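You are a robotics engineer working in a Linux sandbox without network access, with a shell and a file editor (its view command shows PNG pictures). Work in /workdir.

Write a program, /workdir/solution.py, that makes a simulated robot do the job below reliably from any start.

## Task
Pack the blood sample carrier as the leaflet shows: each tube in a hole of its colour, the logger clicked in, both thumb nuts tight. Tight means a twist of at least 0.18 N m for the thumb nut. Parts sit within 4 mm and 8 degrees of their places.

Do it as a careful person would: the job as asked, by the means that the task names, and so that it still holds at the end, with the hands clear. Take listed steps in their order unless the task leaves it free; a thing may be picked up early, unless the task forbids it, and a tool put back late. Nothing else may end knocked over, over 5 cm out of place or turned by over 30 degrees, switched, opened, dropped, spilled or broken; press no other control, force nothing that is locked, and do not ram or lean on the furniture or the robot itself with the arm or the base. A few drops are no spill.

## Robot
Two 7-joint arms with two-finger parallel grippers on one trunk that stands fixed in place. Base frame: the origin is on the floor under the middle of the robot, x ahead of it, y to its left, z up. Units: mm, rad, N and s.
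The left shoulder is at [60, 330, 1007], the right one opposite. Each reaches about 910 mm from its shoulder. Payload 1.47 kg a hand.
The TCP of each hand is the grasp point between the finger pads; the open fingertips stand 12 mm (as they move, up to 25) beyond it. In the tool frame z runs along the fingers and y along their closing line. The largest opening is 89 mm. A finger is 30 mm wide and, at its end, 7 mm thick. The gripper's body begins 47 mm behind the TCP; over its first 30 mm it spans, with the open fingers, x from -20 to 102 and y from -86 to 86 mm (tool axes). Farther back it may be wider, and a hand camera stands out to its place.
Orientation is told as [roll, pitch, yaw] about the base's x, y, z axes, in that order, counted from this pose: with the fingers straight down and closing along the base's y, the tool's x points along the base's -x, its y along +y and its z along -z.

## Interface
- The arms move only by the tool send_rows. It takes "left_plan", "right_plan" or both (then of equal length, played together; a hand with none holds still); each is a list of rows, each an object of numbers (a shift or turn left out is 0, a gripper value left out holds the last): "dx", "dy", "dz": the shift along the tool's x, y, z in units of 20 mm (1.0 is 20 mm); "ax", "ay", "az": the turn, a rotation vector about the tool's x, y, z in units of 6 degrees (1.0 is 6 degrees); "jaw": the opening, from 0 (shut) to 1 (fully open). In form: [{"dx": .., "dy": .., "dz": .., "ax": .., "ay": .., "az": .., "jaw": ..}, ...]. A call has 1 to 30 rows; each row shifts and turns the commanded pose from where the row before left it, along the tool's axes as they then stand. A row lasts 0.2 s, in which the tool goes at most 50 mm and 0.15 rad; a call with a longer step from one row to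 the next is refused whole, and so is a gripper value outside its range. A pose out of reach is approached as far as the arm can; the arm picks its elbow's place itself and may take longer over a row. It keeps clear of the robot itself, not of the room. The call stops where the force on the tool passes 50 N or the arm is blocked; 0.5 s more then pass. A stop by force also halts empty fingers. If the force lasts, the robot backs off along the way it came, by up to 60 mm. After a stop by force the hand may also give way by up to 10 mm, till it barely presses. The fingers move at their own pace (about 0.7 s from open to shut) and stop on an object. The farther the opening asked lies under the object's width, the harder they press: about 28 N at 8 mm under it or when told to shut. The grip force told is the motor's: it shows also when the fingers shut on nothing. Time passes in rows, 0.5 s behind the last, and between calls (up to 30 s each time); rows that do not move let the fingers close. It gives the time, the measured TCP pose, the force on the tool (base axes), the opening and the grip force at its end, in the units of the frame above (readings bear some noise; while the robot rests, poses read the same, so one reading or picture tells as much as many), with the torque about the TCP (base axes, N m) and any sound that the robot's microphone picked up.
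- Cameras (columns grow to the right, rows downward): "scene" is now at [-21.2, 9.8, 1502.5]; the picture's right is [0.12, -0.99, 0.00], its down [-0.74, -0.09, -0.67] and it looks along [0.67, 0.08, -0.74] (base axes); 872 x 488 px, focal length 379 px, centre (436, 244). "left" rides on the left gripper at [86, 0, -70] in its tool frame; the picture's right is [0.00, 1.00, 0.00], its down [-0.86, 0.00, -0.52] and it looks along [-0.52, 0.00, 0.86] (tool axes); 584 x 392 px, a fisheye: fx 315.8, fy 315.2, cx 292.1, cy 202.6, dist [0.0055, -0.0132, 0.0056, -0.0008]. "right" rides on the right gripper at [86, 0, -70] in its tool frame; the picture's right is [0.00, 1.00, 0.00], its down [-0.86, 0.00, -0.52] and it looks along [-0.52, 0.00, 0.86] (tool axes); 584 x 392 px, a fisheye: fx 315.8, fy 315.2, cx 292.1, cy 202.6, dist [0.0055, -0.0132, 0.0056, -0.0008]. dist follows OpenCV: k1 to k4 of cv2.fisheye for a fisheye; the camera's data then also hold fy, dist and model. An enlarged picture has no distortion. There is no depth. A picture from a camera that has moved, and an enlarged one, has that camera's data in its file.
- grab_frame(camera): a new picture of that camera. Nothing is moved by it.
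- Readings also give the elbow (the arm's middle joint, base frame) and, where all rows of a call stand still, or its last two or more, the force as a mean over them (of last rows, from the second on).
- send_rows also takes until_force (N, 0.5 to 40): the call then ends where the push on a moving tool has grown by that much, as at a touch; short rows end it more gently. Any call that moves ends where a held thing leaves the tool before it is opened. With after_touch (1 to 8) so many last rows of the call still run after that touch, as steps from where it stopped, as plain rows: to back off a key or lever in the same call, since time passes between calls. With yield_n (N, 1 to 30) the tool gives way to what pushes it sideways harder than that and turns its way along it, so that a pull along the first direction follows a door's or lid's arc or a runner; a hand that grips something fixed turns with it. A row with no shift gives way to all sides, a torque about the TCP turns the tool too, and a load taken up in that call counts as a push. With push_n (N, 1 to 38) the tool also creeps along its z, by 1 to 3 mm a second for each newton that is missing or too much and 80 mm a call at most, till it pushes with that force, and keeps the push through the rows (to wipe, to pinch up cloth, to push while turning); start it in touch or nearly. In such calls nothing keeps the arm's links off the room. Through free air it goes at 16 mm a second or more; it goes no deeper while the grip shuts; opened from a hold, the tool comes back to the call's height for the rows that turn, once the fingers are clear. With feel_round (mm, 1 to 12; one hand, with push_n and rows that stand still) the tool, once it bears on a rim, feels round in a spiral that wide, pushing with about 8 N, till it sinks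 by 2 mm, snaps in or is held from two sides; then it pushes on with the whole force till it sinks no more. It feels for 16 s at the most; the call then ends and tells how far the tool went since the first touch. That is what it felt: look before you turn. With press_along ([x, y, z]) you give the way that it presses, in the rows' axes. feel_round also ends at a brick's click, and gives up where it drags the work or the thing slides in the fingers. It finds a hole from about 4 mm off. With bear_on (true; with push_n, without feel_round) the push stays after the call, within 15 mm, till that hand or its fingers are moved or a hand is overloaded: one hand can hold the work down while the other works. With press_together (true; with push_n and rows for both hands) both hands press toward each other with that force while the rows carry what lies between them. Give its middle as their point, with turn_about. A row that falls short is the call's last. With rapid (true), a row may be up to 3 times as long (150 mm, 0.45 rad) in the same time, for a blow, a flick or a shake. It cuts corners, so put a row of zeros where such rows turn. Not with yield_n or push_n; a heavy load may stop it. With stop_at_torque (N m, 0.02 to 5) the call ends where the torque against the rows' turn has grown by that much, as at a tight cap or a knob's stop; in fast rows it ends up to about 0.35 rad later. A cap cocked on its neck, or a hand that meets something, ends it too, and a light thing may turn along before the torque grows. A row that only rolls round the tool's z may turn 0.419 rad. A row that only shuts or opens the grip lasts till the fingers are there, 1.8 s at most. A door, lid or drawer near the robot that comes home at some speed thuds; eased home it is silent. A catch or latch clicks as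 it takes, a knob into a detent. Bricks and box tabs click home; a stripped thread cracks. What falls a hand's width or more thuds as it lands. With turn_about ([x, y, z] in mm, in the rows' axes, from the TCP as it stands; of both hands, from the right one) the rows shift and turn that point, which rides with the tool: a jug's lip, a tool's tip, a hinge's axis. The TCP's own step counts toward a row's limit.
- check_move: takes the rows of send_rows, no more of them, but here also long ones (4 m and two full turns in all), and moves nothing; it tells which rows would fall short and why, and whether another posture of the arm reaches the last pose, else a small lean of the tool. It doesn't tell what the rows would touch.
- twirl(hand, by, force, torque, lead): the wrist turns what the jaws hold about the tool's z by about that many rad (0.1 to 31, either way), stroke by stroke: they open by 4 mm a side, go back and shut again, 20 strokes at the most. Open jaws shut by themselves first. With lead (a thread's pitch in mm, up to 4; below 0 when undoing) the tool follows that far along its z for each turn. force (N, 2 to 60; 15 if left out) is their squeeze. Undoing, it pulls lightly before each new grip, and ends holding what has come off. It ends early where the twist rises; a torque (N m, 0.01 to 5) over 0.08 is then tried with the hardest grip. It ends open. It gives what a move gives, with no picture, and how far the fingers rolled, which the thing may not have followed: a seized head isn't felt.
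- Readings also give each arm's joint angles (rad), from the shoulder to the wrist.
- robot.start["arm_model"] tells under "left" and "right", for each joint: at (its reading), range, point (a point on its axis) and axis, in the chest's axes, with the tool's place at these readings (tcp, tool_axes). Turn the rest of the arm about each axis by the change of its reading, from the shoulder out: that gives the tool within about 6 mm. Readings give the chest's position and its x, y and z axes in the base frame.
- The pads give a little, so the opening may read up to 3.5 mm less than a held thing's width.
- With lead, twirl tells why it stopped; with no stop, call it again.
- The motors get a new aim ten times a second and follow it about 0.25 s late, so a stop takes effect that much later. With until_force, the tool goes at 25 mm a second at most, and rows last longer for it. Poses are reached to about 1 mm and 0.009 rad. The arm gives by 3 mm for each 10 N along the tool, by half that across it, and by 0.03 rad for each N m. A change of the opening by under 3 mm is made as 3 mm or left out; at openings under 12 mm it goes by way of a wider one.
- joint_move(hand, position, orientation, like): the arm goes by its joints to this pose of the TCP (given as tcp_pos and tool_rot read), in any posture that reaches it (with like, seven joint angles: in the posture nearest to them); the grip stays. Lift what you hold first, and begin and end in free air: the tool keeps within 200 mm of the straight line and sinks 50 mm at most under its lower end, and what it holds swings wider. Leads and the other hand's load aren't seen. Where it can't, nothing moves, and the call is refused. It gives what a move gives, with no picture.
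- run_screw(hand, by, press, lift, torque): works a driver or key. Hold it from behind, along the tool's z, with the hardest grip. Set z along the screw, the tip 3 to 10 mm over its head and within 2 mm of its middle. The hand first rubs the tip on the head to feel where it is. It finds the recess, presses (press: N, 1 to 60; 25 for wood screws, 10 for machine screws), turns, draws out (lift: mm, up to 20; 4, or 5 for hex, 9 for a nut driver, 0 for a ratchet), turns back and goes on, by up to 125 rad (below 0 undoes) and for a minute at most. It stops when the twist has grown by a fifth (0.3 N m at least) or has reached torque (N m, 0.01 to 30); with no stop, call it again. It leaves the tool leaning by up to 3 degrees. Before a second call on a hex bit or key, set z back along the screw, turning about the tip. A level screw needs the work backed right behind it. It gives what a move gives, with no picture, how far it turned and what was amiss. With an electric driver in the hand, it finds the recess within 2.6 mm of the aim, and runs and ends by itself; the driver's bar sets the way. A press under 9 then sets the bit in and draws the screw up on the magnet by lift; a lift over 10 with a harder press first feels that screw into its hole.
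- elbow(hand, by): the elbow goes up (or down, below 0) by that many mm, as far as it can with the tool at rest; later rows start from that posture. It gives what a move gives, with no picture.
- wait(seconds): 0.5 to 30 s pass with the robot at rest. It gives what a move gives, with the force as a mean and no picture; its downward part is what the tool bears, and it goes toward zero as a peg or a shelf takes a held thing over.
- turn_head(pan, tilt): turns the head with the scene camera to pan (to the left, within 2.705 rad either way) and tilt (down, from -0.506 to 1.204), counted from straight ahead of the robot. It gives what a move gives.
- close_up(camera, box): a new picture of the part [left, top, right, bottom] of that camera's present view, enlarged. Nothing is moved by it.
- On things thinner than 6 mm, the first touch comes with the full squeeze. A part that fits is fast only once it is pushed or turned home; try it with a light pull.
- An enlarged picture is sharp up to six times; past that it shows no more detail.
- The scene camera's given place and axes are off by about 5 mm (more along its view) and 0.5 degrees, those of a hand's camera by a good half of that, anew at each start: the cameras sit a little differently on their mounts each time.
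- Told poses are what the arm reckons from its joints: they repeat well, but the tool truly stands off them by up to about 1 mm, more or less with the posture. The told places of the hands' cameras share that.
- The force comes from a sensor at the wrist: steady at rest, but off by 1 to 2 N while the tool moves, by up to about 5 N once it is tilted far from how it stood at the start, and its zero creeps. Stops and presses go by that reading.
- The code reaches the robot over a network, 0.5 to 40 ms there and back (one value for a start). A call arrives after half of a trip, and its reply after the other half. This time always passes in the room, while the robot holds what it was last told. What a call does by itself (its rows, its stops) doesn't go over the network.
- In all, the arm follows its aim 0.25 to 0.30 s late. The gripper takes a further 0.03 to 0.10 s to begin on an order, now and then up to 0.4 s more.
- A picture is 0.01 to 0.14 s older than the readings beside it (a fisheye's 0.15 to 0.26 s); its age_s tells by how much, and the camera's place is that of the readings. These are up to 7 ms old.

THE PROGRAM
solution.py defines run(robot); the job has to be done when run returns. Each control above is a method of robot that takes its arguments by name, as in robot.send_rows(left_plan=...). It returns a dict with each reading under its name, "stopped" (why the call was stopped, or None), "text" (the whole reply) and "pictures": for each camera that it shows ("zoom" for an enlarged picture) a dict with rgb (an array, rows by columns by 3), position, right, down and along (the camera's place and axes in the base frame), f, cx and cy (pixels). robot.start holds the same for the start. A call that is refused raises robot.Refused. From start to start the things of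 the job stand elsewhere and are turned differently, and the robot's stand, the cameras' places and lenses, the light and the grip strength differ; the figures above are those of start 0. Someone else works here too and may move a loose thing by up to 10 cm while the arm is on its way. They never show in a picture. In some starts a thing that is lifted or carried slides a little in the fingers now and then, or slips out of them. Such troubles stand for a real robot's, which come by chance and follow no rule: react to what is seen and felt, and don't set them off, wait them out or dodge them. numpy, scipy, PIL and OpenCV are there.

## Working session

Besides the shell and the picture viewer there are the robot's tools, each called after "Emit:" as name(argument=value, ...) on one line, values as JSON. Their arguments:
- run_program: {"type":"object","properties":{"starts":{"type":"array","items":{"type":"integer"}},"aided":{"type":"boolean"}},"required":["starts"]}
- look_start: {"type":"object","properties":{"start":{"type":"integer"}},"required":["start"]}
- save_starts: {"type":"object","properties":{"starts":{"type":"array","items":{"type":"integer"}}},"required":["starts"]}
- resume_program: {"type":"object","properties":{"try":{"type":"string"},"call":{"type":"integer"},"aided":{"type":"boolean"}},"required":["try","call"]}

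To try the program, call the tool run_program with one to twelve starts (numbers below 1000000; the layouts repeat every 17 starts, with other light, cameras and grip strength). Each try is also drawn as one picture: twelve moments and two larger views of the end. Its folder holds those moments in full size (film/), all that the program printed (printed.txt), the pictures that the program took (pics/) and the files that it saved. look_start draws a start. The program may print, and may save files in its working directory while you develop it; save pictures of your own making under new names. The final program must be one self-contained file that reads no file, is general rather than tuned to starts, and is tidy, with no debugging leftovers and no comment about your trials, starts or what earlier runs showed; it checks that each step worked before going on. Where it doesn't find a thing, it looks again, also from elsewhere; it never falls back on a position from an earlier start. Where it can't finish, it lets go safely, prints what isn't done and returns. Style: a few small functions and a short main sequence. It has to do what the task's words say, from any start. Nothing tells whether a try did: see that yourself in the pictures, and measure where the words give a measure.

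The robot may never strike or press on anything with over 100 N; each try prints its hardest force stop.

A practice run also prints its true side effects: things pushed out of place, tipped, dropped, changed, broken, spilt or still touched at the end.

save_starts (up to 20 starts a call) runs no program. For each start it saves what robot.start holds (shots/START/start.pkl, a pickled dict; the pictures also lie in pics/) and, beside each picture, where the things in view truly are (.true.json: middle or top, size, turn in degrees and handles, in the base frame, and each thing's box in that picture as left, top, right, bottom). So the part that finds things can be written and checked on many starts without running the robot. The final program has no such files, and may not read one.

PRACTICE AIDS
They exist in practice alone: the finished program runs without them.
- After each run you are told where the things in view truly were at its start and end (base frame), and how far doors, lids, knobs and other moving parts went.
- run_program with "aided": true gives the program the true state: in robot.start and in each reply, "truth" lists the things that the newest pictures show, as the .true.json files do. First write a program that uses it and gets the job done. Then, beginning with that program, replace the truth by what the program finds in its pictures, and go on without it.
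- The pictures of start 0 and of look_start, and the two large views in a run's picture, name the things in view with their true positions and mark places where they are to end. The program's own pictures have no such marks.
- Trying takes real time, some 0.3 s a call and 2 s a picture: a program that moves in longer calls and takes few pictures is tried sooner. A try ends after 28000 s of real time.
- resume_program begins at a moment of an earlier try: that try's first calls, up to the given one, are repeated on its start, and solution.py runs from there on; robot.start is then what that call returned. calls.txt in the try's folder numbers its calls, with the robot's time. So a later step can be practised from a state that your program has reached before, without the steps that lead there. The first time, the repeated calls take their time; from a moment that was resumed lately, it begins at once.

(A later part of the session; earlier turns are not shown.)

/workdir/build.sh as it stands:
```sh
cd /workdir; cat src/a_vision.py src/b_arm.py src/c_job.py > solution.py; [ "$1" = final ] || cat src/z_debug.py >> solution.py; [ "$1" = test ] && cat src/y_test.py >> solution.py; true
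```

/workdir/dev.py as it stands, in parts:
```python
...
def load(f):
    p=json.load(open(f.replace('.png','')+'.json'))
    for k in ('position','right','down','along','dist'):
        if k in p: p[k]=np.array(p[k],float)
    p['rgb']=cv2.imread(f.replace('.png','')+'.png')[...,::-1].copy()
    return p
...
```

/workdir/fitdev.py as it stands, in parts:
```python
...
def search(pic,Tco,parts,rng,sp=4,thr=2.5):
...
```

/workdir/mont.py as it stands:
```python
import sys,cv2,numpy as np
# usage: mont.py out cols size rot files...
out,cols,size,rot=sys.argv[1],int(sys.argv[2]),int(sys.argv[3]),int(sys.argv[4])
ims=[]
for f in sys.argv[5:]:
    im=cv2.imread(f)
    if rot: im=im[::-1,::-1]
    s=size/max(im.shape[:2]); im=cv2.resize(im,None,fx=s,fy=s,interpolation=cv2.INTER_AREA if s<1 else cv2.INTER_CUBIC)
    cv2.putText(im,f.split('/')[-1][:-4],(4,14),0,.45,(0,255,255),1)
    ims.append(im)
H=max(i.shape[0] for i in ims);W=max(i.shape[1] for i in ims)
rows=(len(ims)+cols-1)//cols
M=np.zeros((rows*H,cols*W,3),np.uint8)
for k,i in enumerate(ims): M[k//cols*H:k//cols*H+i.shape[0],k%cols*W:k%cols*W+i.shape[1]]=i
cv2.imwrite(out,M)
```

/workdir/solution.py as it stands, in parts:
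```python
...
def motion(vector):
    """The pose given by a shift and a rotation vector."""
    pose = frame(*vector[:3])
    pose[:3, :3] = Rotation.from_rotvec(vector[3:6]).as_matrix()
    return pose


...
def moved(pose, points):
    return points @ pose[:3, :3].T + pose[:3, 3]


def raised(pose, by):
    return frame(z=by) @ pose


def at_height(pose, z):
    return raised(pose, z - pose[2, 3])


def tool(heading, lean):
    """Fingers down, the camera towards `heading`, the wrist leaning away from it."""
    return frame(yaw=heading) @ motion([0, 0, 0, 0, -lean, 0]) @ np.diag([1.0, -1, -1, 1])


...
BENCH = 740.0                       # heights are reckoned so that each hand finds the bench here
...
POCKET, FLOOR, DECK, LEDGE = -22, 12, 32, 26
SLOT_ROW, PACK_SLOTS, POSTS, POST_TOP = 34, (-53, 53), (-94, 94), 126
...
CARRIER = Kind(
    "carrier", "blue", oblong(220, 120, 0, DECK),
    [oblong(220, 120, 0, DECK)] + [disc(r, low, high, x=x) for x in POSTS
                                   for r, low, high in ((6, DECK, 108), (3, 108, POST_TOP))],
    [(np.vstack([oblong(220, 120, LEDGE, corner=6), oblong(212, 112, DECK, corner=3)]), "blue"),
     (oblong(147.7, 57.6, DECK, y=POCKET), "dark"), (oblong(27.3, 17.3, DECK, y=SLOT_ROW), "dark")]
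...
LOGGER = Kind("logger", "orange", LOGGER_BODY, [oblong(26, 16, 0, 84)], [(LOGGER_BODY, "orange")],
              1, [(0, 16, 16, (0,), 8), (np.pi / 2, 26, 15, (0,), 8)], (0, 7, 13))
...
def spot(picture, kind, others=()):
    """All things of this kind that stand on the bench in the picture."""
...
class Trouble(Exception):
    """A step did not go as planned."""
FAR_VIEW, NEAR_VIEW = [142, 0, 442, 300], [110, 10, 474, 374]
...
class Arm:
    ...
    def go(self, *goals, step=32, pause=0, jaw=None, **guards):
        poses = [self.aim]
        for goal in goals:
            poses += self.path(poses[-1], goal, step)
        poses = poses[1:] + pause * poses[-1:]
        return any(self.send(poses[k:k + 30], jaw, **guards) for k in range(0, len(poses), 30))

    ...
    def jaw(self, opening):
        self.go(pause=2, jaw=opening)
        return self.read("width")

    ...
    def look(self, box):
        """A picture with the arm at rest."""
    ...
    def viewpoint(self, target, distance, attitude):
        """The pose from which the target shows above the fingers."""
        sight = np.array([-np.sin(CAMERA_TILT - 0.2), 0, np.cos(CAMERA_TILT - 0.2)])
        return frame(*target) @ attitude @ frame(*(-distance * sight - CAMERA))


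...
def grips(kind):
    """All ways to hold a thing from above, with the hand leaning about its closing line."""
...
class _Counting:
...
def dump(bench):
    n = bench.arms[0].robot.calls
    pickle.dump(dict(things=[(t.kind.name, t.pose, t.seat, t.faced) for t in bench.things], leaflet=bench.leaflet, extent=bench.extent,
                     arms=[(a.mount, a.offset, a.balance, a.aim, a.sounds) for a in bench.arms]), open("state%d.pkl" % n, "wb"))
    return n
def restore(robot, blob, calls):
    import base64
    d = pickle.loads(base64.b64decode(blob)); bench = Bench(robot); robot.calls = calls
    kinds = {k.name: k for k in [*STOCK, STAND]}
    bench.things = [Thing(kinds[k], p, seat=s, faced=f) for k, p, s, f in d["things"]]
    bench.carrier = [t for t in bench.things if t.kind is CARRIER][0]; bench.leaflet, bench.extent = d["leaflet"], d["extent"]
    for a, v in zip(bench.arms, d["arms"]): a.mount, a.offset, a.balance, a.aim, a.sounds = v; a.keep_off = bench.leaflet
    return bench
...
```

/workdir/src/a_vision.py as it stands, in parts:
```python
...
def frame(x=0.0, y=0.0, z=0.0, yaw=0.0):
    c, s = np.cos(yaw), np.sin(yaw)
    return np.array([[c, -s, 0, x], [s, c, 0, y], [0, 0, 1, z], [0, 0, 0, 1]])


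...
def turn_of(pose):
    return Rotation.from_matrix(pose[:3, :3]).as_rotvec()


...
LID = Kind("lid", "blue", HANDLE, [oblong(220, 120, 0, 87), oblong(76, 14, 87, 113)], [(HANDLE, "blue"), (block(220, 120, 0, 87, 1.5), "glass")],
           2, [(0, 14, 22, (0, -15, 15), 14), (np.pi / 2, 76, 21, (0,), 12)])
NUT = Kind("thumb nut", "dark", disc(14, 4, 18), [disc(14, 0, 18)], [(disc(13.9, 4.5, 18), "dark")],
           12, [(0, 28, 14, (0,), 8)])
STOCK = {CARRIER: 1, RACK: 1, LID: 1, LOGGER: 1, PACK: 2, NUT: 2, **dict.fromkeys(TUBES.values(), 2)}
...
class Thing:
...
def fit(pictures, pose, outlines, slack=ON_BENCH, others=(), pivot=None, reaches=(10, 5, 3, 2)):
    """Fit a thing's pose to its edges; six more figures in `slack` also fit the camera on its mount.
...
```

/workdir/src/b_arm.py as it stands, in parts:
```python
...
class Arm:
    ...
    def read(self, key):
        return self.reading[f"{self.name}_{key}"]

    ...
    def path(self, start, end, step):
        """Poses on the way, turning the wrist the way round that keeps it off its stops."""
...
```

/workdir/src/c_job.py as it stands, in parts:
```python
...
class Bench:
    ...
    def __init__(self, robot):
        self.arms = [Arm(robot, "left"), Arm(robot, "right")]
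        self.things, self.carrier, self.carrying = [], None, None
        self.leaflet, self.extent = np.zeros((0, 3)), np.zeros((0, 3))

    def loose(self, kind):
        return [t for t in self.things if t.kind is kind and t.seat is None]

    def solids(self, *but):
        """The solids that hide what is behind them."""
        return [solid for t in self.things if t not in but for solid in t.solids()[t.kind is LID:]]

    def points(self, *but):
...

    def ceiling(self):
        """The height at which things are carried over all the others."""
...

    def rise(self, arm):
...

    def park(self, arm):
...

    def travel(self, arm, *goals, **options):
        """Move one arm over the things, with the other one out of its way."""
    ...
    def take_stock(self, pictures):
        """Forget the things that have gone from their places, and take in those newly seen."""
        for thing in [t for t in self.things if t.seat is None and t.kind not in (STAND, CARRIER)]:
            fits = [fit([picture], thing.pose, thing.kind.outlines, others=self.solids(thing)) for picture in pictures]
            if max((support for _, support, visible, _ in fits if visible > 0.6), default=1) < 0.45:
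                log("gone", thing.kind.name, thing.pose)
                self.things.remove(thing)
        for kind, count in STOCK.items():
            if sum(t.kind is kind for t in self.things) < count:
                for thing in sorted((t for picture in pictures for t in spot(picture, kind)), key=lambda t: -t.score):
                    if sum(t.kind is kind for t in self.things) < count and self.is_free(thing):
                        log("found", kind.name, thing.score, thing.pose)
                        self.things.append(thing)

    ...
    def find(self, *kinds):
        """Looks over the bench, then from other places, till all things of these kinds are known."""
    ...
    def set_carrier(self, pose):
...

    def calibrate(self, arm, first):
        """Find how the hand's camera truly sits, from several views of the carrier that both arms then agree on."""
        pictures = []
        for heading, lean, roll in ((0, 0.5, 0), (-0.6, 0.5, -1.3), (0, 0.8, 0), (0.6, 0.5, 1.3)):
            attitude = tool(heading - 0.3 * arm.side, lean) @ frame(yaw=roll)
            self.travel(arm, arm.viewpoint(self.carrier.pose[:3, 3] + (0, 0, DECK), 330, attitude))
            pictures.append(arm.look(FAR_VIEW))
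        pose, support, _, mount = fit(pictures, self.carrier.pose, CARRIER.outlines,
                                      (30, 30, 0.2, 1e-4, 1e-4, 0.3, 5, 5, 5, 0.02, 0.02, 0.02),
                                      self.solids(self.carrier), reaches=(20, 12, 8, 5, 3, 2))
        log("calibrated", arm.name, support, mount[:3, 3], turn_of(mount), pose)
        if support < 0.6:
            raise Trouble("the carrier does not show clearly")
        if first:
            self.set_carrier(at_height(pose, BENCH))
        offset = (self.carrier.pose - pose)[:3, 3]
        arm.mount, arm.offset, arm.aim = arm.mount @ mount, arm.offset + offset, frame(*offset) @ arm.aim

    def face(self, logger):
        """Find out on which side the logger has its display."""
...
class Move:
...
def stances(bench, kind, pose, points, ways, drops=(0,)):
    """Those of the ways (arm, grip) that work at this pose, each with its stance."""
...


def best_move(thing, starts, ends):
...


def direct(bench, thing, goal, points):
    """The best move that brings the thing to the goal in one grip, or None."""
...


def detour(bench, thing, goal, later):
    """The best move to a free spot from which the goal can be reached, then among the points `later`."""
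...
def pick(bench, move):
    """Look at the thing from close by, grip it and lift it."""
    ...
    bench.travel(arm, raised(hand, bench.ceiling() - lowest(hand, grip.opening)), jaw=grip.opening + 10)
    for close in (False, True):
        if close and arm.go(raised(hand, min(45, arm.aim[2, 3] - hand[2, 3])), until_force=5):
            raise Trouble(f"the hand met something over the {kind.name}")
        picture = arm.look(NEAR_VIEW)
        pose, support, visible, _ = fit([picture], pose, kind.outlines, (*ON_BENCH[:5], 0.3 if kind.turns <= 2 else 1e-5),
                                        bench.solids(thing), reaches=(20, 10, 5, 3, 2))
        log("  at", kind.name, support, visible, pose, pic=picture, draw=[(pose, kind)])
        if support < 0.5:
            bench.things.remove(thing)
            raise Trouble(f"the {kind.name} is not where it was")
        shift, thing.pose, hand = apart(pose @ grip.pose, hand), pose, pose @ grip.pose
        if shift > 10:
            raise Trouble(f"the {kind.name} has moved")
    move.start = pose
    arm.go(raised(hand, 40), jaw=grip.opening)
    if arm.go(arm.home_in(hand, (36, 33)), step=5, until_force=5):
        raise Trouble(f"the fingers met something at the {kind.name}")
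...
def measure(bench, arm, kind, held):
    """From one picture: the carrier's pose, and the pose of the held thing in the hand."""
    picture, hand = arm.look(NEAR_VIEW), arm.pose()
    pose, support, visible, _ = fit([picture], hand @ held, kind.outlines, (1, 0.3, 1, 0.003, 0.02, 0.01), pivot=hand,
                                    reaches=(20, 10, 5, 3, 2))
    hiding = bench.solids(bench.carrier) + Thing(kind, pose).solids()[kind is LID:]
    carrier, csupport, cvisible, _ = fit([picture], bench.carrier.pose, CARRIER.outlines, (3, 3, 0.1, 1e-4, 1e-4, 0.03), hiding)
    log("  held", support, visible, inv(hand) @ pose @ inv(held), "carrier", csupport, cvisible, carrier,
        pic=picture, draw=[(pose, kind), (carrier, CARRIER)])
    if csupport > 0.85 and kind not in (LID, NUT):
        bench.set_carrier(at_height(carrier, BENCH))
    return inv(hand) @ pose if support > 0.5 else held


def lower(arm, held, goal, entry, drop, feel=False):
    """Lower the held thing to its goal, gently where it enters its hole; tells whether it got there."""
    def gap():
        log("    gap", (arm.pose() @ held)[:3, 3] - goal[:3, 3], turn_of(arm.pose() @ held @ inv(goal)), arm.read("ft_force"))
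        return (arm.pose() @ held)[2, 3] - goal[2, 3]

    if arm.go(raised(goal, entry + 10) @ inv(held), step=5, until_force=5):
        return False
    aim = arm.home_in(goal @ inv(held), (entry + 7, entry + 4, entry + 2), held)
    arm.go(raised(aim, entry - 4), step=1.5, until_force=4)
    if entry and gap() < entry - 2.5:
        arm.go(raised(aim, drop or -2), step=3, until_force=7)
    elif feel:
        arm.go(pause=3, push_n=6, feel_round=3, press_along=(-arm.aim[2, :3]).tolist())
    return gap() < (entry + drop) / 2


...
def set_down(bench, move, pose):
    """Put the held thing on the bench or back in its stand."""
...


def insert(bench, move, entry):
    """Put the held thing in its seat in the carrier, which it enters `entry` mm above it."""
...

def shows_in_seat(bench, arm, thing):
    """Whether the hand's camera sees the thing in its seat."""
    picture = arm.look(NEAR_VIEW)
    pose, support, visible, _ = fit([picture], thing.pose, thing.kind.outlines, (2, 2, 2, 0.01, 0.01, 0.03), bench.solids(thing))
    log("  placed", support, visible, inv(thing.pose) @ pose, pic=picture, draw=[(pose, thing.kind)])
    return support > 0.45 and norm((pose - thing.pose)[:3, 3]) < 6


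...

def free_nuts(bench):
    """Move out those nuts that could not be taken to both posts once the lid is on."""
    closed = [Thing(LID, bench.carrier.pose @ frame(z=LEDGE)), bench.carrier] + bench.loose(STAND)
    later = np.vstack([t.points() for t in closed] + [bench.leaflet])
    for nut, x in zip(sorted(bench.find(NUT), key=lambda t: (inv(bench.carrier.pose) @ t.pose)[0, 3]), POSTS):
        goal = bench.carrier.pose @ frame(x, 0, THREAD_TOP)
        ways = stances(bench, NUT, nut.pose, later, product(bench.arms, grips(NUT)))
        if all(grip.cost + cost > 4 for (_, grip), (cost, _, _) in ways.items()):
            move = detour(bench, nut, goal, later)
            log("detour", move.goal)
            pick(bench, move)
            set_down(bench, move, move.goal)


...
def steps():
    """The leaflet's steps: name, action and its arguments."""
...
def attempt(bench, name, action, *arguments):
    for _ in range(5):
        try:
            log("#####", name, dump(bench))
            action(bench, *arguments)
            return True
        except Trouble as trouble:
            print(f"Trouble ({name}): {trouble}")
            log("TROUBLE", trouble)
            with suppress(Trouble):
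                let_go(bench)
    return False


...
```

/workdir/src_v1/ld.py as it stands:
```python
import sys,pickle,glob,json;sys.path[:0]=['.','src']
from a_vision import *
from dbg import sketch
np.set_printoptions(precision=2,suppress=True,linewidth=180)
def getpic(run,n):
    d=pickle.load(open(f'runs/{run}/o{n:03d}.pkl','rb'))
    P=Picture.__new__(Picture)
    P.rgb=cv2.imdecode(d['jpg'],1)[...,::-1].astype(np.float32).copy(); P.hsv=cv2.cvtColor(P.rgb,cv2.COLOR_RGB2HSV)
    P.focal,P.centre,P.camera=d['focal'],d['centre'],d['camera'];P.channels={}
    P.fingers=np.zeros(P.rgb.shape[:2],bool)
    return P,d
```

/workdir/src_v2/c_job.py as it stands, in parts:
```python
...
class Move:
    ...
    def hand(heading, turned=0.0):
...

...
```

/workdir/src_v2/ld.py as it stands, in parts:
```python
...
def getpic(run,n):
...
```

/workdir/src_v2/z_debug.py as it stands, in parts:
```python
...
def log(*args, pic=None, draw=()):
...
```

View /workdir/runs/040_start113/film.png

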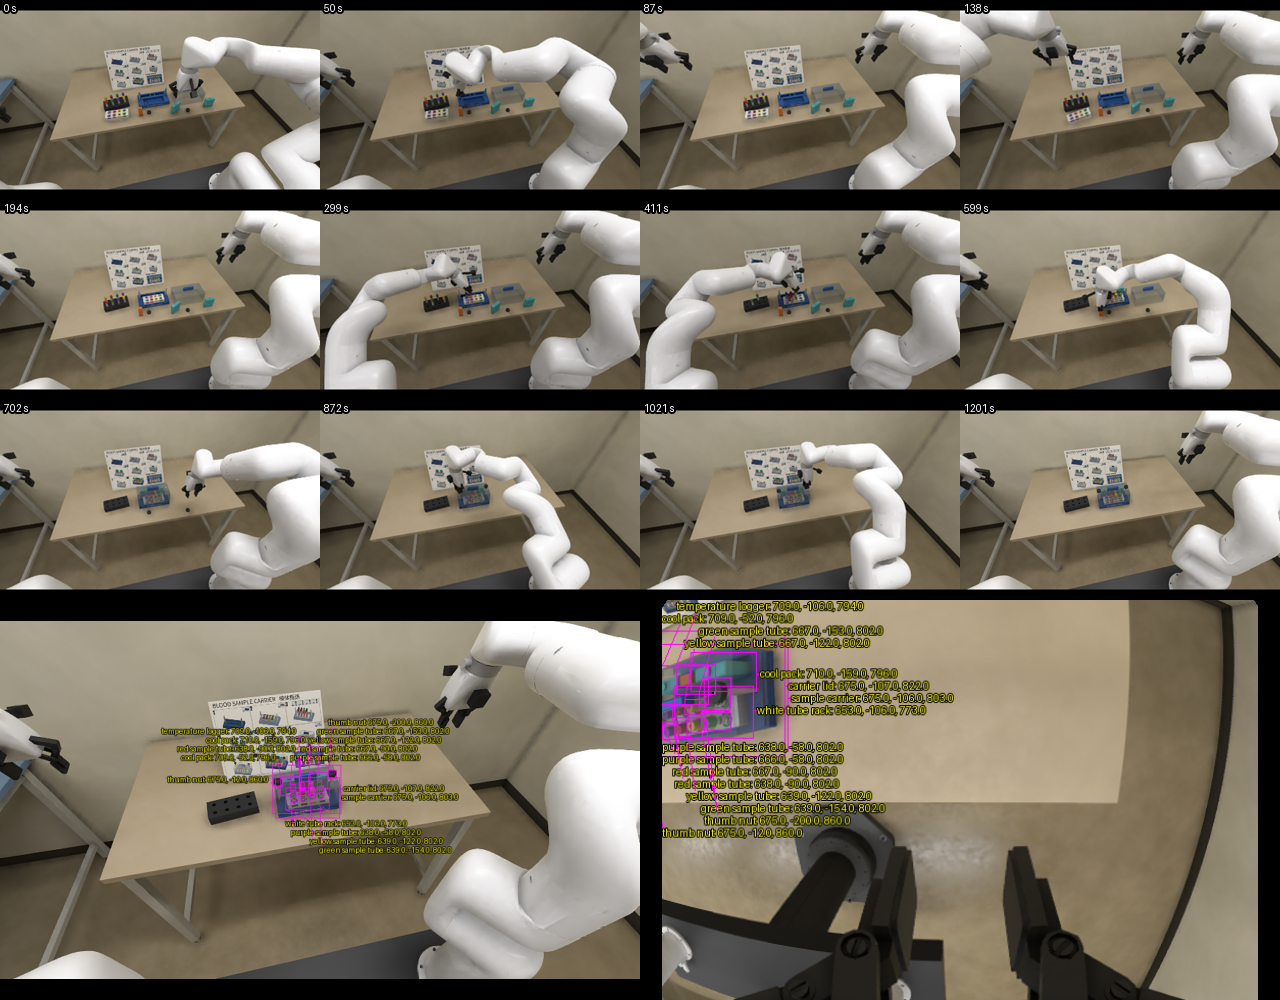

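```bash
cd /workdir && python3 mont.py m.png 3 520 0 runs/040_start113/o064.jpg runs/040_start113/o065.jpg runs/040_start113/o072.jpg runs/040_start112/o066.jpg runs/040_start112/o067.jpg runs/040_start112/o069.jpg; python3 - <<'EOF'
import glob,re,collections,numpy as np
D=collections.defaultdict(list)
for f in glob.glob('runs/040_*/log.txt')+glob.glob('runs/033_*/log.txt'):
    if '112' in f: L=open(f).read().split('TROUBLE')[0].split('\n')
    else: L=open(f)
    for l in L:
        if l.startswith('=='): k=re.match(r'== (.*) (left|right)',l)[1].split()[-1]
        w=l.split()
        if l.startswith('  at'): D[k,'at'].append(float(re.search(r' (\d\.\d\d) ',l)[1]))
        if l.startswith('  held'): D[k,'held'].append(float(w[1])); D[k,'carrier'].append(float(w[w.index('carrier')+1])); D[k,'cvis'].append(float(w[w.index('carrier')+2]))
        if l.startswith('  placed'): D[k,'placed'].append(float(w[1]))
        if l.startswith('found'): D[re.match(r'found (\D*) ',l)[1].split()[-1],'found'].append(float(re.search(r' (\d\.\d\d) ',l)[1]))
for k in sorted(D): print(k,len(D[k]),np.sort(D[k])[:7],np.median(D[k]))
EOF
```

```text
('carrier', 'found') 20 [0.73 0.82 0.86 0.86 0.89 0.9  0.9 ] 0.92
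('lid', 'at') 44 [0.49 0.52 0.52 0.54 0.71 0.73 0.73] 0.835
('lid', 'carrier') 43 [0.7  0.73 0.82 0.83 0.86 0.87 0.9 ] 0.96
('lid', 'cvis') 43 [0.18 0.18 0.18 0.18 0.18 0.19 0.19] 0.21
('lid', 'found') 41 [0.51 0.52 0.56 0.57 0.6  0.61 0.63] 0.73
('lid', 'held') 43 [0.13 0.16 0.18 0.36 0.4  0.42 0.65] 0.79
('lid', 'placed') 19 [0.73 0.75 0.77 0.83 0.86 0.88 0.9 ] 0.91
('logger', 'at') 42 [0.9  0.9  0.91 0.94 0.94 0.95 0.96] 1.0
('logger', 'carrier') 36 [0.76 0.77 0.77 0.79 0.8  0.91 0.92] 0.96
('logger', 'cvis') 36 [0.16 0.2  0.22 0.22 0.24 0.24 0.25] 0.27
('logger', 'found') 40 [0.85 0.89 0.9  0.91 0.91 0.91 0.91] 0.94
('logger', 'held') 36 [0.45 0.61 0.65 0.68 0.68 0.7  0.8 ] 0.97
('logger', 'placed') 19 [0.95 0.98 0.98 0.98 0.98 0.98 1.  ] 1.0
('nut', 'at') 82 [0.   0.82 0.88 0.88 0.89 0.91 0.91] 1.0
('nut', 'carrier') 37 [0.34 0.41 0.41 0.42 0.44 0.51 0.52] 0.69
('nut', 'cvis') 37 [0.14 0.15 0.15 0.18 0.18 0.19 0.19] 0.21
('nut', 'found') 81 [0.81 0.81 0.83 0.83 0.83 0.84 0.87] 0.94
('nut', 'held') 37 [0.78 0.88 0.9  0.92 0.92 0.92 0.92] 1.0
('nut', 'placed') 39 [0.37 0.37 0.81 0.84 0.88 0.89 0.9 ] 0.97
('pack', 'at') 82 [0.84 0.91 0.91 0.92 0.93 0.93 0.94] 1.0
('pack', 'carrier') 39 [0.62 0.66 0.66 0.72 0.78 0.8  0.84] 0.96
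('pack', 'cvis') 39 [0.17 0.35 0.37 0.37 0.39 0.4  0.41] 0.48
('pack', 'found') 80 [0.8  0.84 0.84 0.84 0.84 0.85 0.85] 0.92
('pack', 'held') 39 [0.86 0.88 0.89 0.9  0.91 0.91 0.91] 0.93
('pack', 'placed') 38 [0.94 0.95 0.95 0.96 0.96 0.96 0.97] 1.0
('rack', 'at') 52 [0.04 0.97 0.98 0.99 1.   1.   1.  ] 1.0
('rack', 'carrier') 21 [0.86 0.87 0.9  0.91 0.94 0.94 0.95] 0.95
('rack', 'cvis') 21 [0.23 0.25 0.3  0.36 0.36 0.36 0.36] 0.38
('rack', 'found') 43 [0.89 0.89 0.89 0.89 0.9  0.91 0.91] 0.94
('rack', 'held') 21 [0.99 1.   1.   1.   1.   1.   1.  ] 1.0
('rack', 'placed') 20 [1. 1. 1. 1. 1. 1. 1.] 1.0
('tube', 'at') 322 [0.96 0.97 0.97 0.97 0.97 0.97 1.  ] 1.0
('tube', 'carrier') 189 [0.91 0.94 0.94 0.95 0.95 0.95 0.96] 0.98
('tube', 'cvis') 189 [0.35 0.36 0.37 0.38 0.39 0.39 0.4 ] 0.63
('tube', 'found') 320 [0.84 0.86 0.87 0.87 0.87 0.87 0.88] 0.93
('tube', 'held') 189 [0.35 0.36 0.4  0.4  0.43 0.43 0.47] 0.81
('tube', 'placed') 158 [0.34 0.38 0.52 0.59 0.59 0.61 0.65] 0.86
```

View /workdir/m.png

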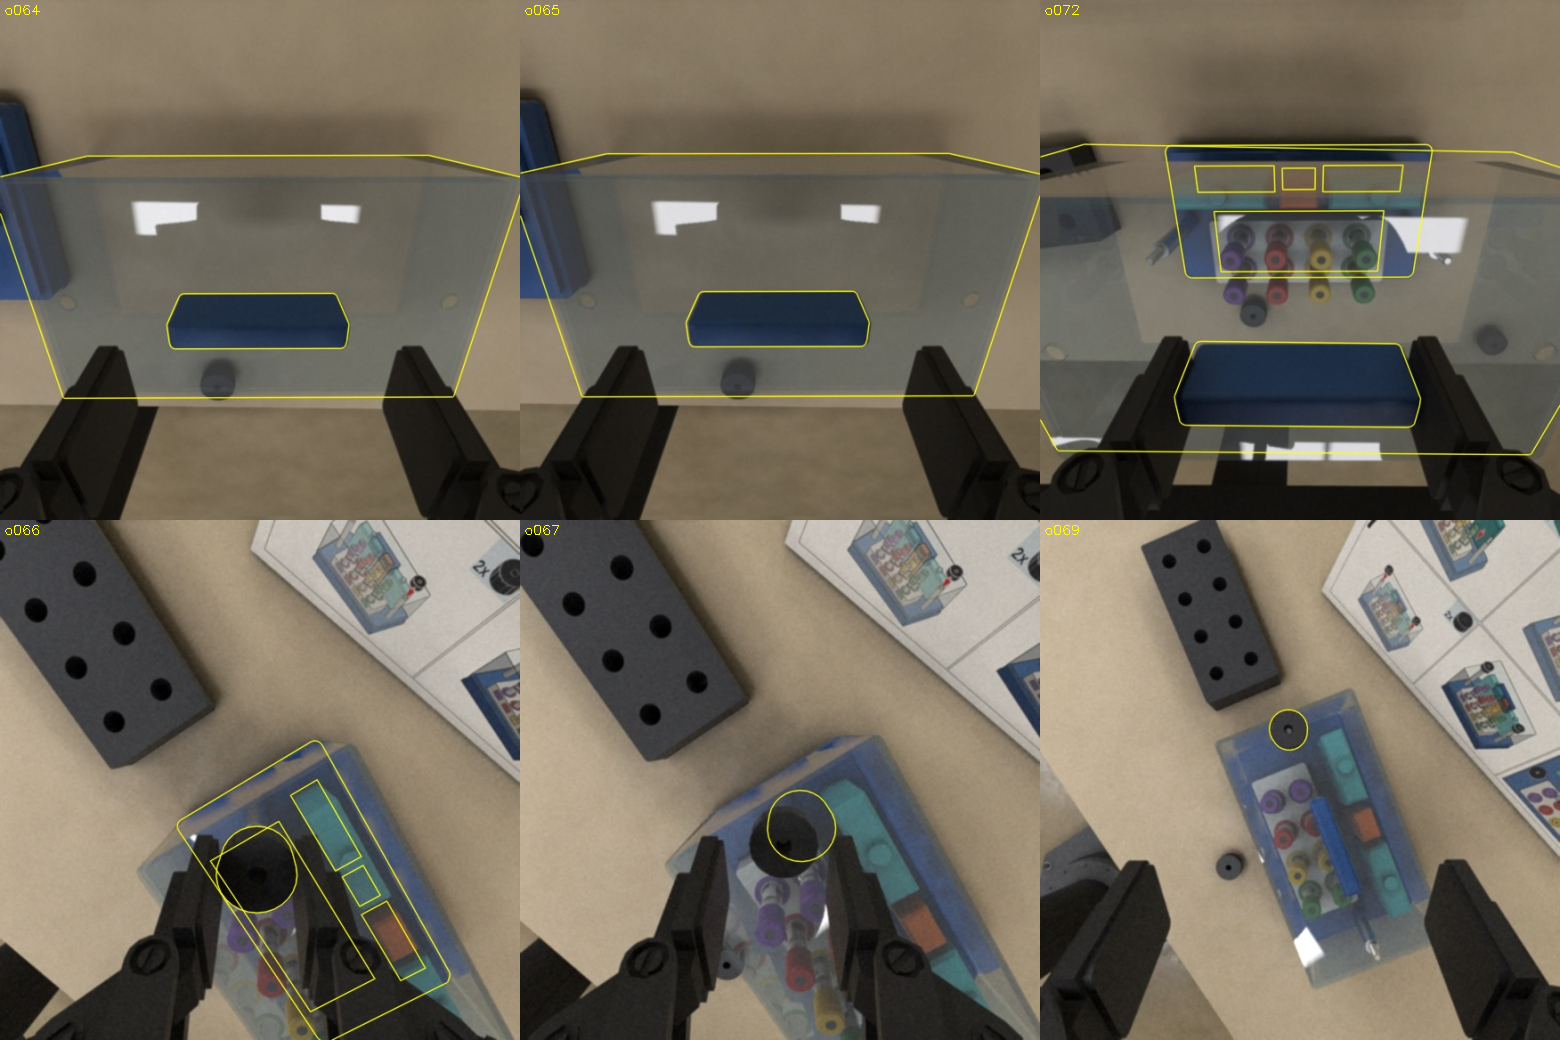

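```bash
cd /workdir && cat > /tmp/t2.py <<'EOF'
import sys,re; sys.path.insert(0,'src')
from ld import *
K={k.name:k for k in STOCK}
for run in sorted(glob.glob('runs/040_*')):
    run=run[5:]; kind=None; n=0
    for l in open(f'runs/{run}/log.txt'):
        if l.startswith('#####'):
            st=pickle.load(open(f'runs/{run}/state{l.split()[-1]}.pkl','rb')); step=l
        m=re.match(r'  (held|placed) .*#(\d+)',l)
        if m and 'on a thumb' in step and n<4 and m[1]=='held':
            n+=1
            P,d=getpic(run,int(m[2])); lid=[t for t in st['things'] if t[0]=='lid'][0][1]
            hide=Thing(NUT,d['draw'][0][0]).solids()
            out=[]
            for sh in (0,30):
                pose,s,v,_=fit([P],frame(sh,sh/2)@lid,LID.outlines,(3,3,.1,1e-4,1e-4,.03),hide)
                out+=[s,v,*(pose-lid)[:2,3],np.degrees(turn_of(pose@inv(lid))[2])][:5 if sh==0 else 1]
            print(run,m[1],np.array(out))
EOF
python3 /tmp/t2.py
```

```text
040_start108 held [ 0.36  0.44  2.44 -0.06 -0.09  0.15]
040_start108 held [0.87 0.34 0.04 1.81 0.25 0.33]
040_start109 held [ 0.53  0.45  0.73  0.56 -0.43  0.06]
040_start109 held [ 0.73  0.35 -1.04  0.89  0.05  0.17]
040_start110 held [ 0.82  0.53  0.78 -0.21 -0.02  0.11]
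040_start110 held [ 0.52  0.46  0.66 -0.51  0.46  0.19]
040_start111 held [ 0.96  0.56  1.07 -0.2  -0.04  0.19]
040_start111 held [ 0.9   0.47  0.38 -0.55  0.11  0.21]
040_start112 held [ 0.79  0.37 -0.19 -0.06 -0.07  0.15]
040_start112 held [ 0.48  0.34 -0.63  2.28  0.52  0.12]
040_start112 held [ 0.52  0.33 -0.75  1.82  0.4   0.16]
040_start112 held [ 0.46  0.34 -1.14  1.82  0.23  0.12]
040_start113 held [ 0.75  0.48 -0.31  3.99 -0.11  0.17]
040_start113 held [ 0.96  0.49 -0.53 -0.69  0.01  0.13]
040_start114 held [ 0.62  0.51  0.23  0.35 -0.16  0.09]
040_start114 held [ 0.72  0.35  0.26 -0.03  0.09  0.31]
040_start115 held [ 0.71  0.48  0.04 -0.14  0.39  0.16]
040_start115 held [ 0.73  0.48 -0.08 -0.44 -0.31  0.21]
040_start116 held [ 0.91  0.24  0.5  -0.17 -0.1   0.07]
040_start116 held [ 0.59  0.42 -0.01  0.89  0.07  0.11]
040_start117 held [ 0.86  0.45 -0.27  0.19 -0.1   0.06]
040_start117 held [ 0.49  0.43 -0.24  0.25  0.1   0.17]
040_start118 held [ 0.68  0.44  0.96 -0.82 -0.    0.15]
040_start118 held [ 0.61  0.53  1.59  0.   -0.2   0.35]
040_start119 held [ 0.63  0.47 -0.82  0.41  0.16  0.09]
040_start119 held [0.97 0.53 0.54 0.5  0.15 0.21]
```

```bash
cd /workdir && python3 - <<'EOF'
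p='src/c_job.py'; s=open(p).read()
def rep(a,b):
    global s
    assert s.count(a)==1,(a,s.count(a)); s=s.replace(a,b)
rep('''        self.things, self.carrier, self.carrying = [], None, None
''','''        self.things, self.carrier, self.carrying = [], None, None
        self.views = []         # pictures of the carrier, taken since the present step met trouble
''')
rep('''    def calibrate(self, arm, first):
        """Find how the hand's camera truly sits, from several views of the carrier that both arms then agree on."""
        pictures = []
        for heading, lean, roll in ((0, 0.5, 0), (-0.6, 0.5, -1.3), (0, 0.8, 0), (0.6, 0.5, 1.3)):
            attitude = tool(heading - 0.3 * arm.side, lean) @ frame(yaw=roll)
            self.travel(arm, arm.viewpoint(self.carrier.pose[:3, 3] + (0, 0, DECK), 330, attitude))
            pictures.append(arm.look(FAR_VIEW))
''','''    def view_carrier(self, arm, *attitudes):
        """A picture of the carrier for each heading, lean and roll of the hand."""
        pictures = []
        for heading, lean, roll in attitudes:
            attitude = tool(heading - 0.3 * arm.side, lean) @ frame(yaw=roll)
            self.travel(arm, arm.viewpoint(self.carrier.pose[:3, 3] + (0, 0, DECK), self.distance(), attitude), jaw=89)
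            pictures.append(arm.look(FAR_VIEW))
        return pictures

    def distance(self):
        return 330 + self.ceiling() - (BENCH + POST_TOP + 10)

    def review(self):
        """Find the carrier anew; once the lid is on, it is told by the lid."""
        top = next((t for t in self.things if t.kind is LID and t.seat is not None), self.carrier)
        self.views = self.view_carrier(self.arms[int(top.pose[1, 3] < 0)], (-0.5, 0.4, 0), (0.5, 0.4, 0))
        pose, support, _, _ = fit(self.views, top.pose, top.kind.outlines, others=self.solids(self.carrier, top) * (top is self.carrier),
                                  reaches=(20, 12, 8, 5, 3, 2))
        for picture in self.views: log("review", support, pose, top.pose, pic=picture, draw=[(pose, top.kind)])
        if support > 0.55:
            return self.set_carrier(pose @ inv(top.pose) @ self.carrier.pose)
        found = [t for picture in self.views for t in spot(picture, CARRIER)]
        if not found:
            raise Trouble("the carrier does not show")
        self.set_carrier(max(found, key=lambda t: t.score).pose)

    def calibrate(self, arm, first):
        """Find how the hand's camera truly sits, from several views of the carrier that both arms then agree on."""
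        pictures = self.view_carrier(arm, (0, 0.5, 0), (-0.6, 0.5, -1.3), (0, 0.8, 0), (0.6, 0.5, 1.3))
''')
rep("        if support < 0.5:\n            bench.things.remove(thing)","        if support < 0.4:\n            bench.things.remove(thing)")
rep("default=1) < 0.45:","default=1) < 0.4:")
rep('''    if csupport > 0.85 and kind not in (LID, NUT):
''','''    if csupport < (0.2 if kind is NUT else 0.45):
        raise Trouble("the carrier is not where it was")
    if csupport > 0.85 and kind not in (LID, NUT):
''')
rep('''    if entry and gap() < entry - 2.5:
        arm.go(raised(aim, drop or -2), step=3, until_force=7)
    elif feel:
''','''    if entry:
        arm.go(raised(aim, drop or -2), step=3 if gap() < entry - 2.5 else 1, until_force=6)
    if feel and gap() > entry - 2.5:
''')
a=s.index("def shows_in_seat"); b=s.index("def free_nuts")
s=s[:a]+'''def sits(bench, thing, pictures):
    """Whether the pictures show the thing in its seat."""
    pose, support, visible, _ = fit(pictures, thing.pose, thing.kind.outlines, (2, 2, 2, 0.01, 0.01, 0.03), bench.solids(thing))
    log("  placed", support, visible, inv(thing.pose) @ pose, pic=pictures[0], draw=[(pose, thing.kind)])
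    return support > 0.5 and norm((pose - thing.pose)[:3, 3]) < 6


def pack(bench, kind, seat, entry):
    """Bring a loose thing of this kind to its seat, by way of a free spot if one grip cannot do it."""
    seated = Thing(kind, bench.carrier.pose @ seat, seat=seat)
    if bench.views and sits(bench, seated, bench.views):
        return bench.things.append(seated)
    for _ in range(3):
        things, goal = bench.find(kind), bench.carrier.pose @ seat
        if kind is LOGGER and not things[0].faced:
            bench.face(things[0])
        moves = [move for thing in things if (move := direct(bench, thing, goal, bench.points(thing)))]
        if moves:
            move = min(moves, key=lambda m: m.cost)
            pick(bench, move)
            insert(bench, move, entry)
            if sits(bench, move.thing, [move.arm.look(NEAR_VIEW)]):
                return
            bench.things.remove(move.thing)
            raise Trouble(f"the {kind.name} does not show in its seat")
        move = detour(bench, things[0], goal, bench.points(things[0]))
        log("detour", move.goal)
        pick(bench, move)
        set_down(bench, move, move.goal)
    raise Trouble(f"the {kind.name} stays out of reach")


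'''+s[b:]
rep('''    for _ in range(5):
        try:
            log("#####", name, dump(bench))
''','''    bench.views = []
    for again in range(6):
        try:
            log("#####", name, dump(bench))
            if again and action is not prepare:
                bench.review()
''')
open(p,'w').write(s)
EOF
cat > dropt.py <<'EOF'
# python3 dropt.py RUN CALL FIRST_STEP N_STEPS 'python code run first'
import sys,base64,os
run,call,first,n=sys.argv[1],int(sys.argv[2]),int(sys.argv[3]),int(sys.argv[4])
blob=base64.b64encode(open(f'runs/{run}/state{call}.pkl','rb').read())
code=''.join('    '+l+'\n' for l in sys.argv[5].split('\n'))
open('src/y_test.py','w').write(f'''
def fumble(bench, kind, turn, height=15, which=0, to=None):
    thing = bench.loose(kind)[which]; pts = bench.points(thing)
    starts = stances(bench, kind, thing.pose, pts, product(bench.arms, grips(kind)))
    move = best_move(thing, starts, starts); pick(bench, move); arm = move.arm
    pose = arm.aim @ move.held
    if to is not None: pose = frame(to[0] - pose[0, 3], to[1] - pose[1, 3]) @ pose; arm.go(pose @ inv(move.held))
    pose = pose @ motion([0, 0, 0, *turn]); pose = raised(pose, BENCH + height - moved(pose, kind.skin)[:, 2].min())
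    arm.go(at_height(pose, arm.aim[2, 3]) @ inv(move.held)); arm.go(pose @ inv(move.held), step=10)
    arm.jaw(89); bench.carrying = None; arm.load = np.zeros((0, 3)); bench.rise(arm)

def run(robot):
    bench = restore(_Counting(robot), {blob!r}, {call})
{code}
    for step in list(steps())[{first}:][:{n}]:
        if not attempt(bench, *step): break
    for arm in bench.arms: bench.park(arm)
''')
os.system('sh build.sh test')
EOF
python3 dropt.py 040_start112 556 16 4 'bench.review(); keep = bench.views; pack(bench, NUT, frame(POSTS[0], 0, THREAD_TOP), 9)' && sed -i 's/list(steps())\[16:\]\[:4\]/list(steps())[17:][:3]/' solution.py
```

```text
(no output)
```

Emit:
resume_program(try="040_start112", call=556)

```text
start 112: the program ran to its end; ended at 1261 s after 220 calls; force stops 0; side effects: none; picture: runs/041_start112/film.png
truly, at the start (base frame, mm): sample carrier middle [719.0, -93.0, 803.0], turned -102.0 degrees; white tube rack middle [603.0, 176.0, 761.0], turned 111.0 degrees; carrier lid middle [691.0, -330.0, 796.0], turned 23.0 degrees; purple sample tube middle [715.0, 143.0, 788.0], turned -100.0 degrees; purple sample tube middle [745.0, 97.0, 788.0], turned -100.0 degrees; red sample tube middle [729.0, 222.0, 788.0], turned -50.0 degrees; red sample tube middle [759.0, 175.0, 788.0], turned -50.0 degrees; yellow sample tube middle [707.0, 103.0, 788.0], turned -125.0 degrees; yellow sample tube middle [766.0, 215.0, 788.0], turned -125.0 degrees; green sample tube middle [722.0, 182.0, 788.0], turned -75.0 degrees; green sample tube middle [752.0, 136.0, 788.0], turned -75.0 degrees; cool pack middle [626.0, -497.0, 784.0], turned -174.0 degrees; cool pack middle [550.0, -161.0, 784.0], turned -17.0 degrees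; temperature logger middle [597.0, 52.0, 782.0], turned -91.0 degrees; thumb nut middle [603.0, -71.0, 749.0], turned -164.0 degrees; thumb nut middle [540.0, 63.0, 749.0], turned -166.0 degrees
truly, at the end (base frame, mm): sample carrier middle [713.0, -91.0, 803.0], turned -101.0 degrees; white tube rack middle [691.0, -87.0, 773.0], turned -101.0 degrees; carrier lid middle [714.0, -90.0, 822.0], turned 79.0 degrees; purple sample tube middle [714.0, -43.0, 802.0], turned -106.0 degrees; purple sample tube middle [686.0, -37.0, 802.0], turned -108.0 degrees; red sample tube middle [708.0, -74.0, 802.0], turned -35.0 degrees; red sample tube middle [680.0, -68.0, 802.0], turned -54.0 degrees; yellow sample tube middle [702.0, -105.0, 802.0], turned -74.0 degrees; yellow sample tube middle [674.0, -100.0, 802.0], turned -140.0 degrees; green sample tube middle [668.0, -132.0, 802.0], turned -77.0 degrees; green sample tube middle [695.0, -136.0, 802.0], turned -94.0 degrees; cool pack middle [737.0, -149.0, 796.0], turned -101.0 degrees; cool pack middle [757.0, -45.0, 796.0], turned -102.0 degrees; temperature logger middle [746.0, -97.0, 794.0], turned -102.0 degrees; thumb nut middle [695.0, -183.0, 860.0], turned 149.0 degrees; thumb nut middle [731.0, 1.0, 860.0], turned -176.0 degrees
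```

```bash
cd /workdir; grep -v "^  stroke 6 -\?0.0" runs/041_start112/log.txt | cut -c1-190
```

```text
review 0.82 <713.3 -91.9 766.0|-0.0 0.0 -101.9> <718.8 -94.8 766.0|-0.0 0.0 -102.2> #1
review 0.82 <713.3 -91.9 766.0|-0.0 0.0 -101.9> <718.8 -94.8 766.0|-0.0 0.0 -102.2> #2
  placed 0.70 1.00 <0.2 -0.7 -0.2|-0.0 -0.0 0.1> #3
##### put on a thumb nut 564 
== thumb nut right 2.30 width 28 lean 25.00 drop 0 [0.1 0.3 0.2 1.7 0.2 0.9 -0.7] 
  at thumb nut 1.00 1.00 <601.6 -71.7 740.0|-0.0 -0.0 30.7> #4
  at thumb nut 1.00 1.00 <601.6 -72.0 740.0|0.0 -0.0 30.7> #5
  gripped 26.80 24.00 <-0.2 -0.4 0.3|0.3 0.0 -0.1> 
  held 1.00 0.64 <0.2 0.5 0.1|-0.1 0.1 -0.1> carrier 0.73 0.20 <713.4 -92.0 740.0|-0.0 0.0 -101.8> #6
    gap [0.4 0.2 4.7] [-0.000 -0.005 0.001] [1.3, 1.2, 0.9] 
    gap [-0.1 -0.1 -0.0] [0.000 -0.007 0.001] [-1.0, 0.2, 4.6] 
    gap [-0.1 -0.1 -0.0] [0.000 -0.007 0.001] [-1.0, 0.2, 4.6] 
  placed 0.97 1.00 <-0.6 -0.4 0.5|0.0 0.0 -0.0> #7
##### tighten a thumb nut 594 
stroke left 20.00 23.23 -75.49 
  nut 0.98 1.00 <730.7 0.1 857.0|-0.0 0.0 -101.9> <732.7 0.0 857.0|-0.0 0.0 -101.9> #8
  stroke 6 0.11 111.00 15.90 [1.1 -0.4] [-0.1 0.3] [730.6 -0.5] -0.01 0.08 
  stroke 28 0.35 111.00 28.10 [-0.8 1.0] [0.2 1.2] [730.5 -0.3] 0.00 0.03 0.14 0.15 0.24 0.32 
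##### tighten a thumb nut 702 
stroke right 0.00 104.65 -78.70 
  nut 0.94 1.00 <693.7 -183.8 857.0|0.0 0.0 18.1> <693.9 -183.9 857.0|0.0 0.0 18.1> #9
  stroke 6 0.12 111.00 16.90 [1.2 1.0] [-0.4 -0.9] [694.6 -183.0] 0.01 0.13 
  stroke 28 0.33 111.00 28.00 [-0.2 0.3] [1.7 0.9] [694.7 -182.9] 0.03 0.18 0.02 0.28 0.30 0.33 
```

```bash
cd /workdir && grep "#####" runs/040_start115/log.txt | head -3 && python3 dropt.py 040_start115 $(grep "##### put in the rack" runs/040_start115/log.txt | awk '{print $NF}') 2 0 'fumble(bench, RACK, (0.9, 0, 0), 5, to=(560, 330))
fumble(bench, PACK, (0.5, 0, 0), 5, to=(560, -330))
fumble(bench, LOGGER, (0.5, 0, 0), 5)
fumble(bench, TUBES["red"], (0.4, 0, 0), 10, to=(560, 170))
fumble(bench, NUT, (0, 0.5, 0), 60)
bench.survey(); bench.survey((520, 280, 20), 640); dump(bench)'
```

```text
##### look over the bench 0 
##### make the thumb nuts reachable 76 
##### put in the rack 76 
```

Emit:
resume_program(try="040_start115", call=76)

```text
start 115: the program ran to its end; ended at 320 s after 147 calls; force stops 0; side effects: none; picture: runs/042_start115/film.png
truly, at the start (base frame, mm): sample carrier middle [697.0, -50.0, 803.0], turned 116.0 degrees; white tube rack middle [575.0, 196.0, 761.0], turned 107.0 degrees; carrier lid middle [747.0, -318.0, 796.0], turned -94.0 degrees; purple sample tube middle [690.0, 187.0, 788.0], turned -76.0 degrees; purple sample tube middle [737.0, 157.0, 788.0], turned -76.0 degrees; red sample tube middle [671.0, 264.0, 788.0], turned -26.0 degrees; red sample tube middle [717.0, 235.0, 788.0], turned -26.0 degrees; yellow sample tube middle [700.0, 148.0, 788.0], turned -101.0 degrees; yellow sample tube middle [707.0, 273.0, 788.0], turned -101.0 degrees; green sample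 tube middle [680.0, 225.0, 788.0], turned -51.0 degrees; green sample tube middle [727.0, 196.0, 788.0], turned -51.0 degrees; cool pack middle [540.0, -243.0, 784.0], turned 121.0 degrees; cool pack middle [626.0, -403.0, 784.0], turned 9.0 degrees; temperature logger middle [556.0, 7.0, 782.0], turned -113.0 degrees; thumb nut middle [530.0, 82.0, 749.0], turned 65.0 degrees; thumb nut middle [624.0, -222.0, 749.0], turned 103.0 degrees
truly, at the end (base frame, mm): sample carrier middle [697.0, -50.0, 803.0], turned 116.0 degrees; white tube rack middle [527.0, 332.0, 761.0], turned 109.0 degrees; carrier lid middle [747.0, -318.0, 796.0], turned -94.0 degrees; purple sample tube middle [690.0, 187.0, 788.0], turned -76.0 degrees; purple sample tube middle [737.0, 157.0, 788.0], turned -76.0 degrees; red sample tube middle [560.0, 143.0, 747.0], turned -1.0 degrees; red sample tube middle [717.0, 235.0, 788.0], turned -26.0 degrees; yellow sample tube middle [700.0, 148.0, 788.0], turned -101.0 degrees; yellow sample tube middle [707.0, 273.0, 788.0], turned -101.0 degrees; green sample tube middle [680.0, 225.0, 788.0], turned -51.0 degrees; green sample tube middle [727.0, 196.0, 788.0], turned -51.0 degrees; cool pack middle [540.0, -243.0, 784.0], turned 121.0 degrees; cool pack middle [565.0, -355.0, 750.0], turned 10.0 degrees; temperature logger middle [558.0, 13.0, 748.0], turned -115.0 degrees; thumb nut middle [529.0, 83.0, 753.0], turned 67.0 degrees; thumb nut middle [624.0, -222.0, 749.0], turned 103.0 degrees
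```

```bash
cd /workdir; cut -c1-190 runs/042_start115/log.txt; ls runs/042_start115/*.pkl | grep state
```

```text
== rack left 1.42 width 56 lean 0.00 drop 0 [-0.1 0.1 -0.2 1.7 0.1 1.2 -0.4] 
  at rack 1.00 1.00 <574.3 195.7 740.0|0.0 -0.0 107.2> #1
  at rack 1.00 1.00 <574.4 195.8 740.0|0.0 -0.0 107.2> #2
  gripped 56.00 27.00 <0.3 -0.1 -0.1|0.1 -0.2 -0.2> 
== cool pack right 0.85 width 20 lean 0.00 drop 0 [-0.2 0.0 -0.2 1.7 0.1 1.2 -0.4] 
  at cool pack 1.00 1.00 <624.8 -403.6 740.0|-0.0 0.0 8.8> #3
  at cool pack 0.98 1.00 <624.7 -403.7 740.0|-0.0 0.0 9.0> #4
  gripped 20.00 24.40 <-0.5 0.1 0.5|-0.2 -0.0 -0.1> 
== logger left 0.82 width 26 lean 0.00 drop 0 [-0.2 0.1 -0.2 1.7 0.1 1.2 -0.4] 
  at logger 0.94 1.00 <555.9 6.0 740.0|0.0 -0.0 67.3> #5
  at logger 0.86 1.00 <555.9 6.1 740.0|0.0 -0.0 67.1> #6
  gripped 26.10 26.10 <0.5 0.6 -0.3|-0.1 -0.0 0.0> 
== red tube left 2.39 width 16 lean 0.00 drop 0 [0.5 1.0 0.2 0.7 -0.1 1.9 0.2] 
  at red tube 1.00 1.00 <670.3 263.0 746.0|-0.0 -0.0 -0.6> #7
  at red tube 1.00 1.00 <670.3 262.9 746.0|0.0 -0.0 -0.6> #8
  gripped 15.90 26.50 <0.1 -0.1 -0.0|-0.0 -0.1 0.1> 
== thumb nut left 0.80 width 28 lean 0.00 drop 0 [0.4 0.4 0.2 1.7 -0.4 1.3 0.7] 
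  at thumb nut 1.00 1.00 <529.0 81.7 740.0|0.0 -0.0 -28.3> #9
  at thumb nut 0.96 1.00 <528.9 81.7 740.0|-0.0 -0.0 -28.3> #10
  gripped 28.10 24.60 <-0.1 0.0 0.5|0.2 -0.1 -0.0> 
found rack 0.96 <525.9 331.5 740.0|0.0 -0.0 108.4> 
found thumb nut 0.86 <529.4 81.4 740.0|-0.0 -0.0 2.8> 
found red tube 0.46 <572.1 113.9 746.0|-0.0 0.0 0.1> 
survey #11
survey #12
survey #13
survey #14
gone red tube <572.1 113.9 746.0|-0.0 0.0 0.1> 
found red tube 0.39 <581.7 98.3 746.0|0.0 -0.0 -0.2> 
survey #15
survey #16
survey #17
survey #18
survey #19
survey #20
runs/042_start115/state221.pkl
```

```bash
cd /workdir && python3 - <<'EOF'
import sys; sys.path.insert(0,'src')
from ld import *
for n in (11,12,13,14):
    P,d=getpic('042_start115',n); cv2.imwrite(f'/tmp/s{n}.png',P.rgb[...,::-1].clip(0,255).astype(np.uint8)); print(P.rgb.shape)
EOF
python3 mont.py m.png 2 800 0 /tmp/s11.png /tmp/s12.png /tmp/s13.png /tmp/s14.png
```

```text
(584, 584, 3)
(584, 584, 3)
(584, 584, 3)
(584, 584, 3)
```

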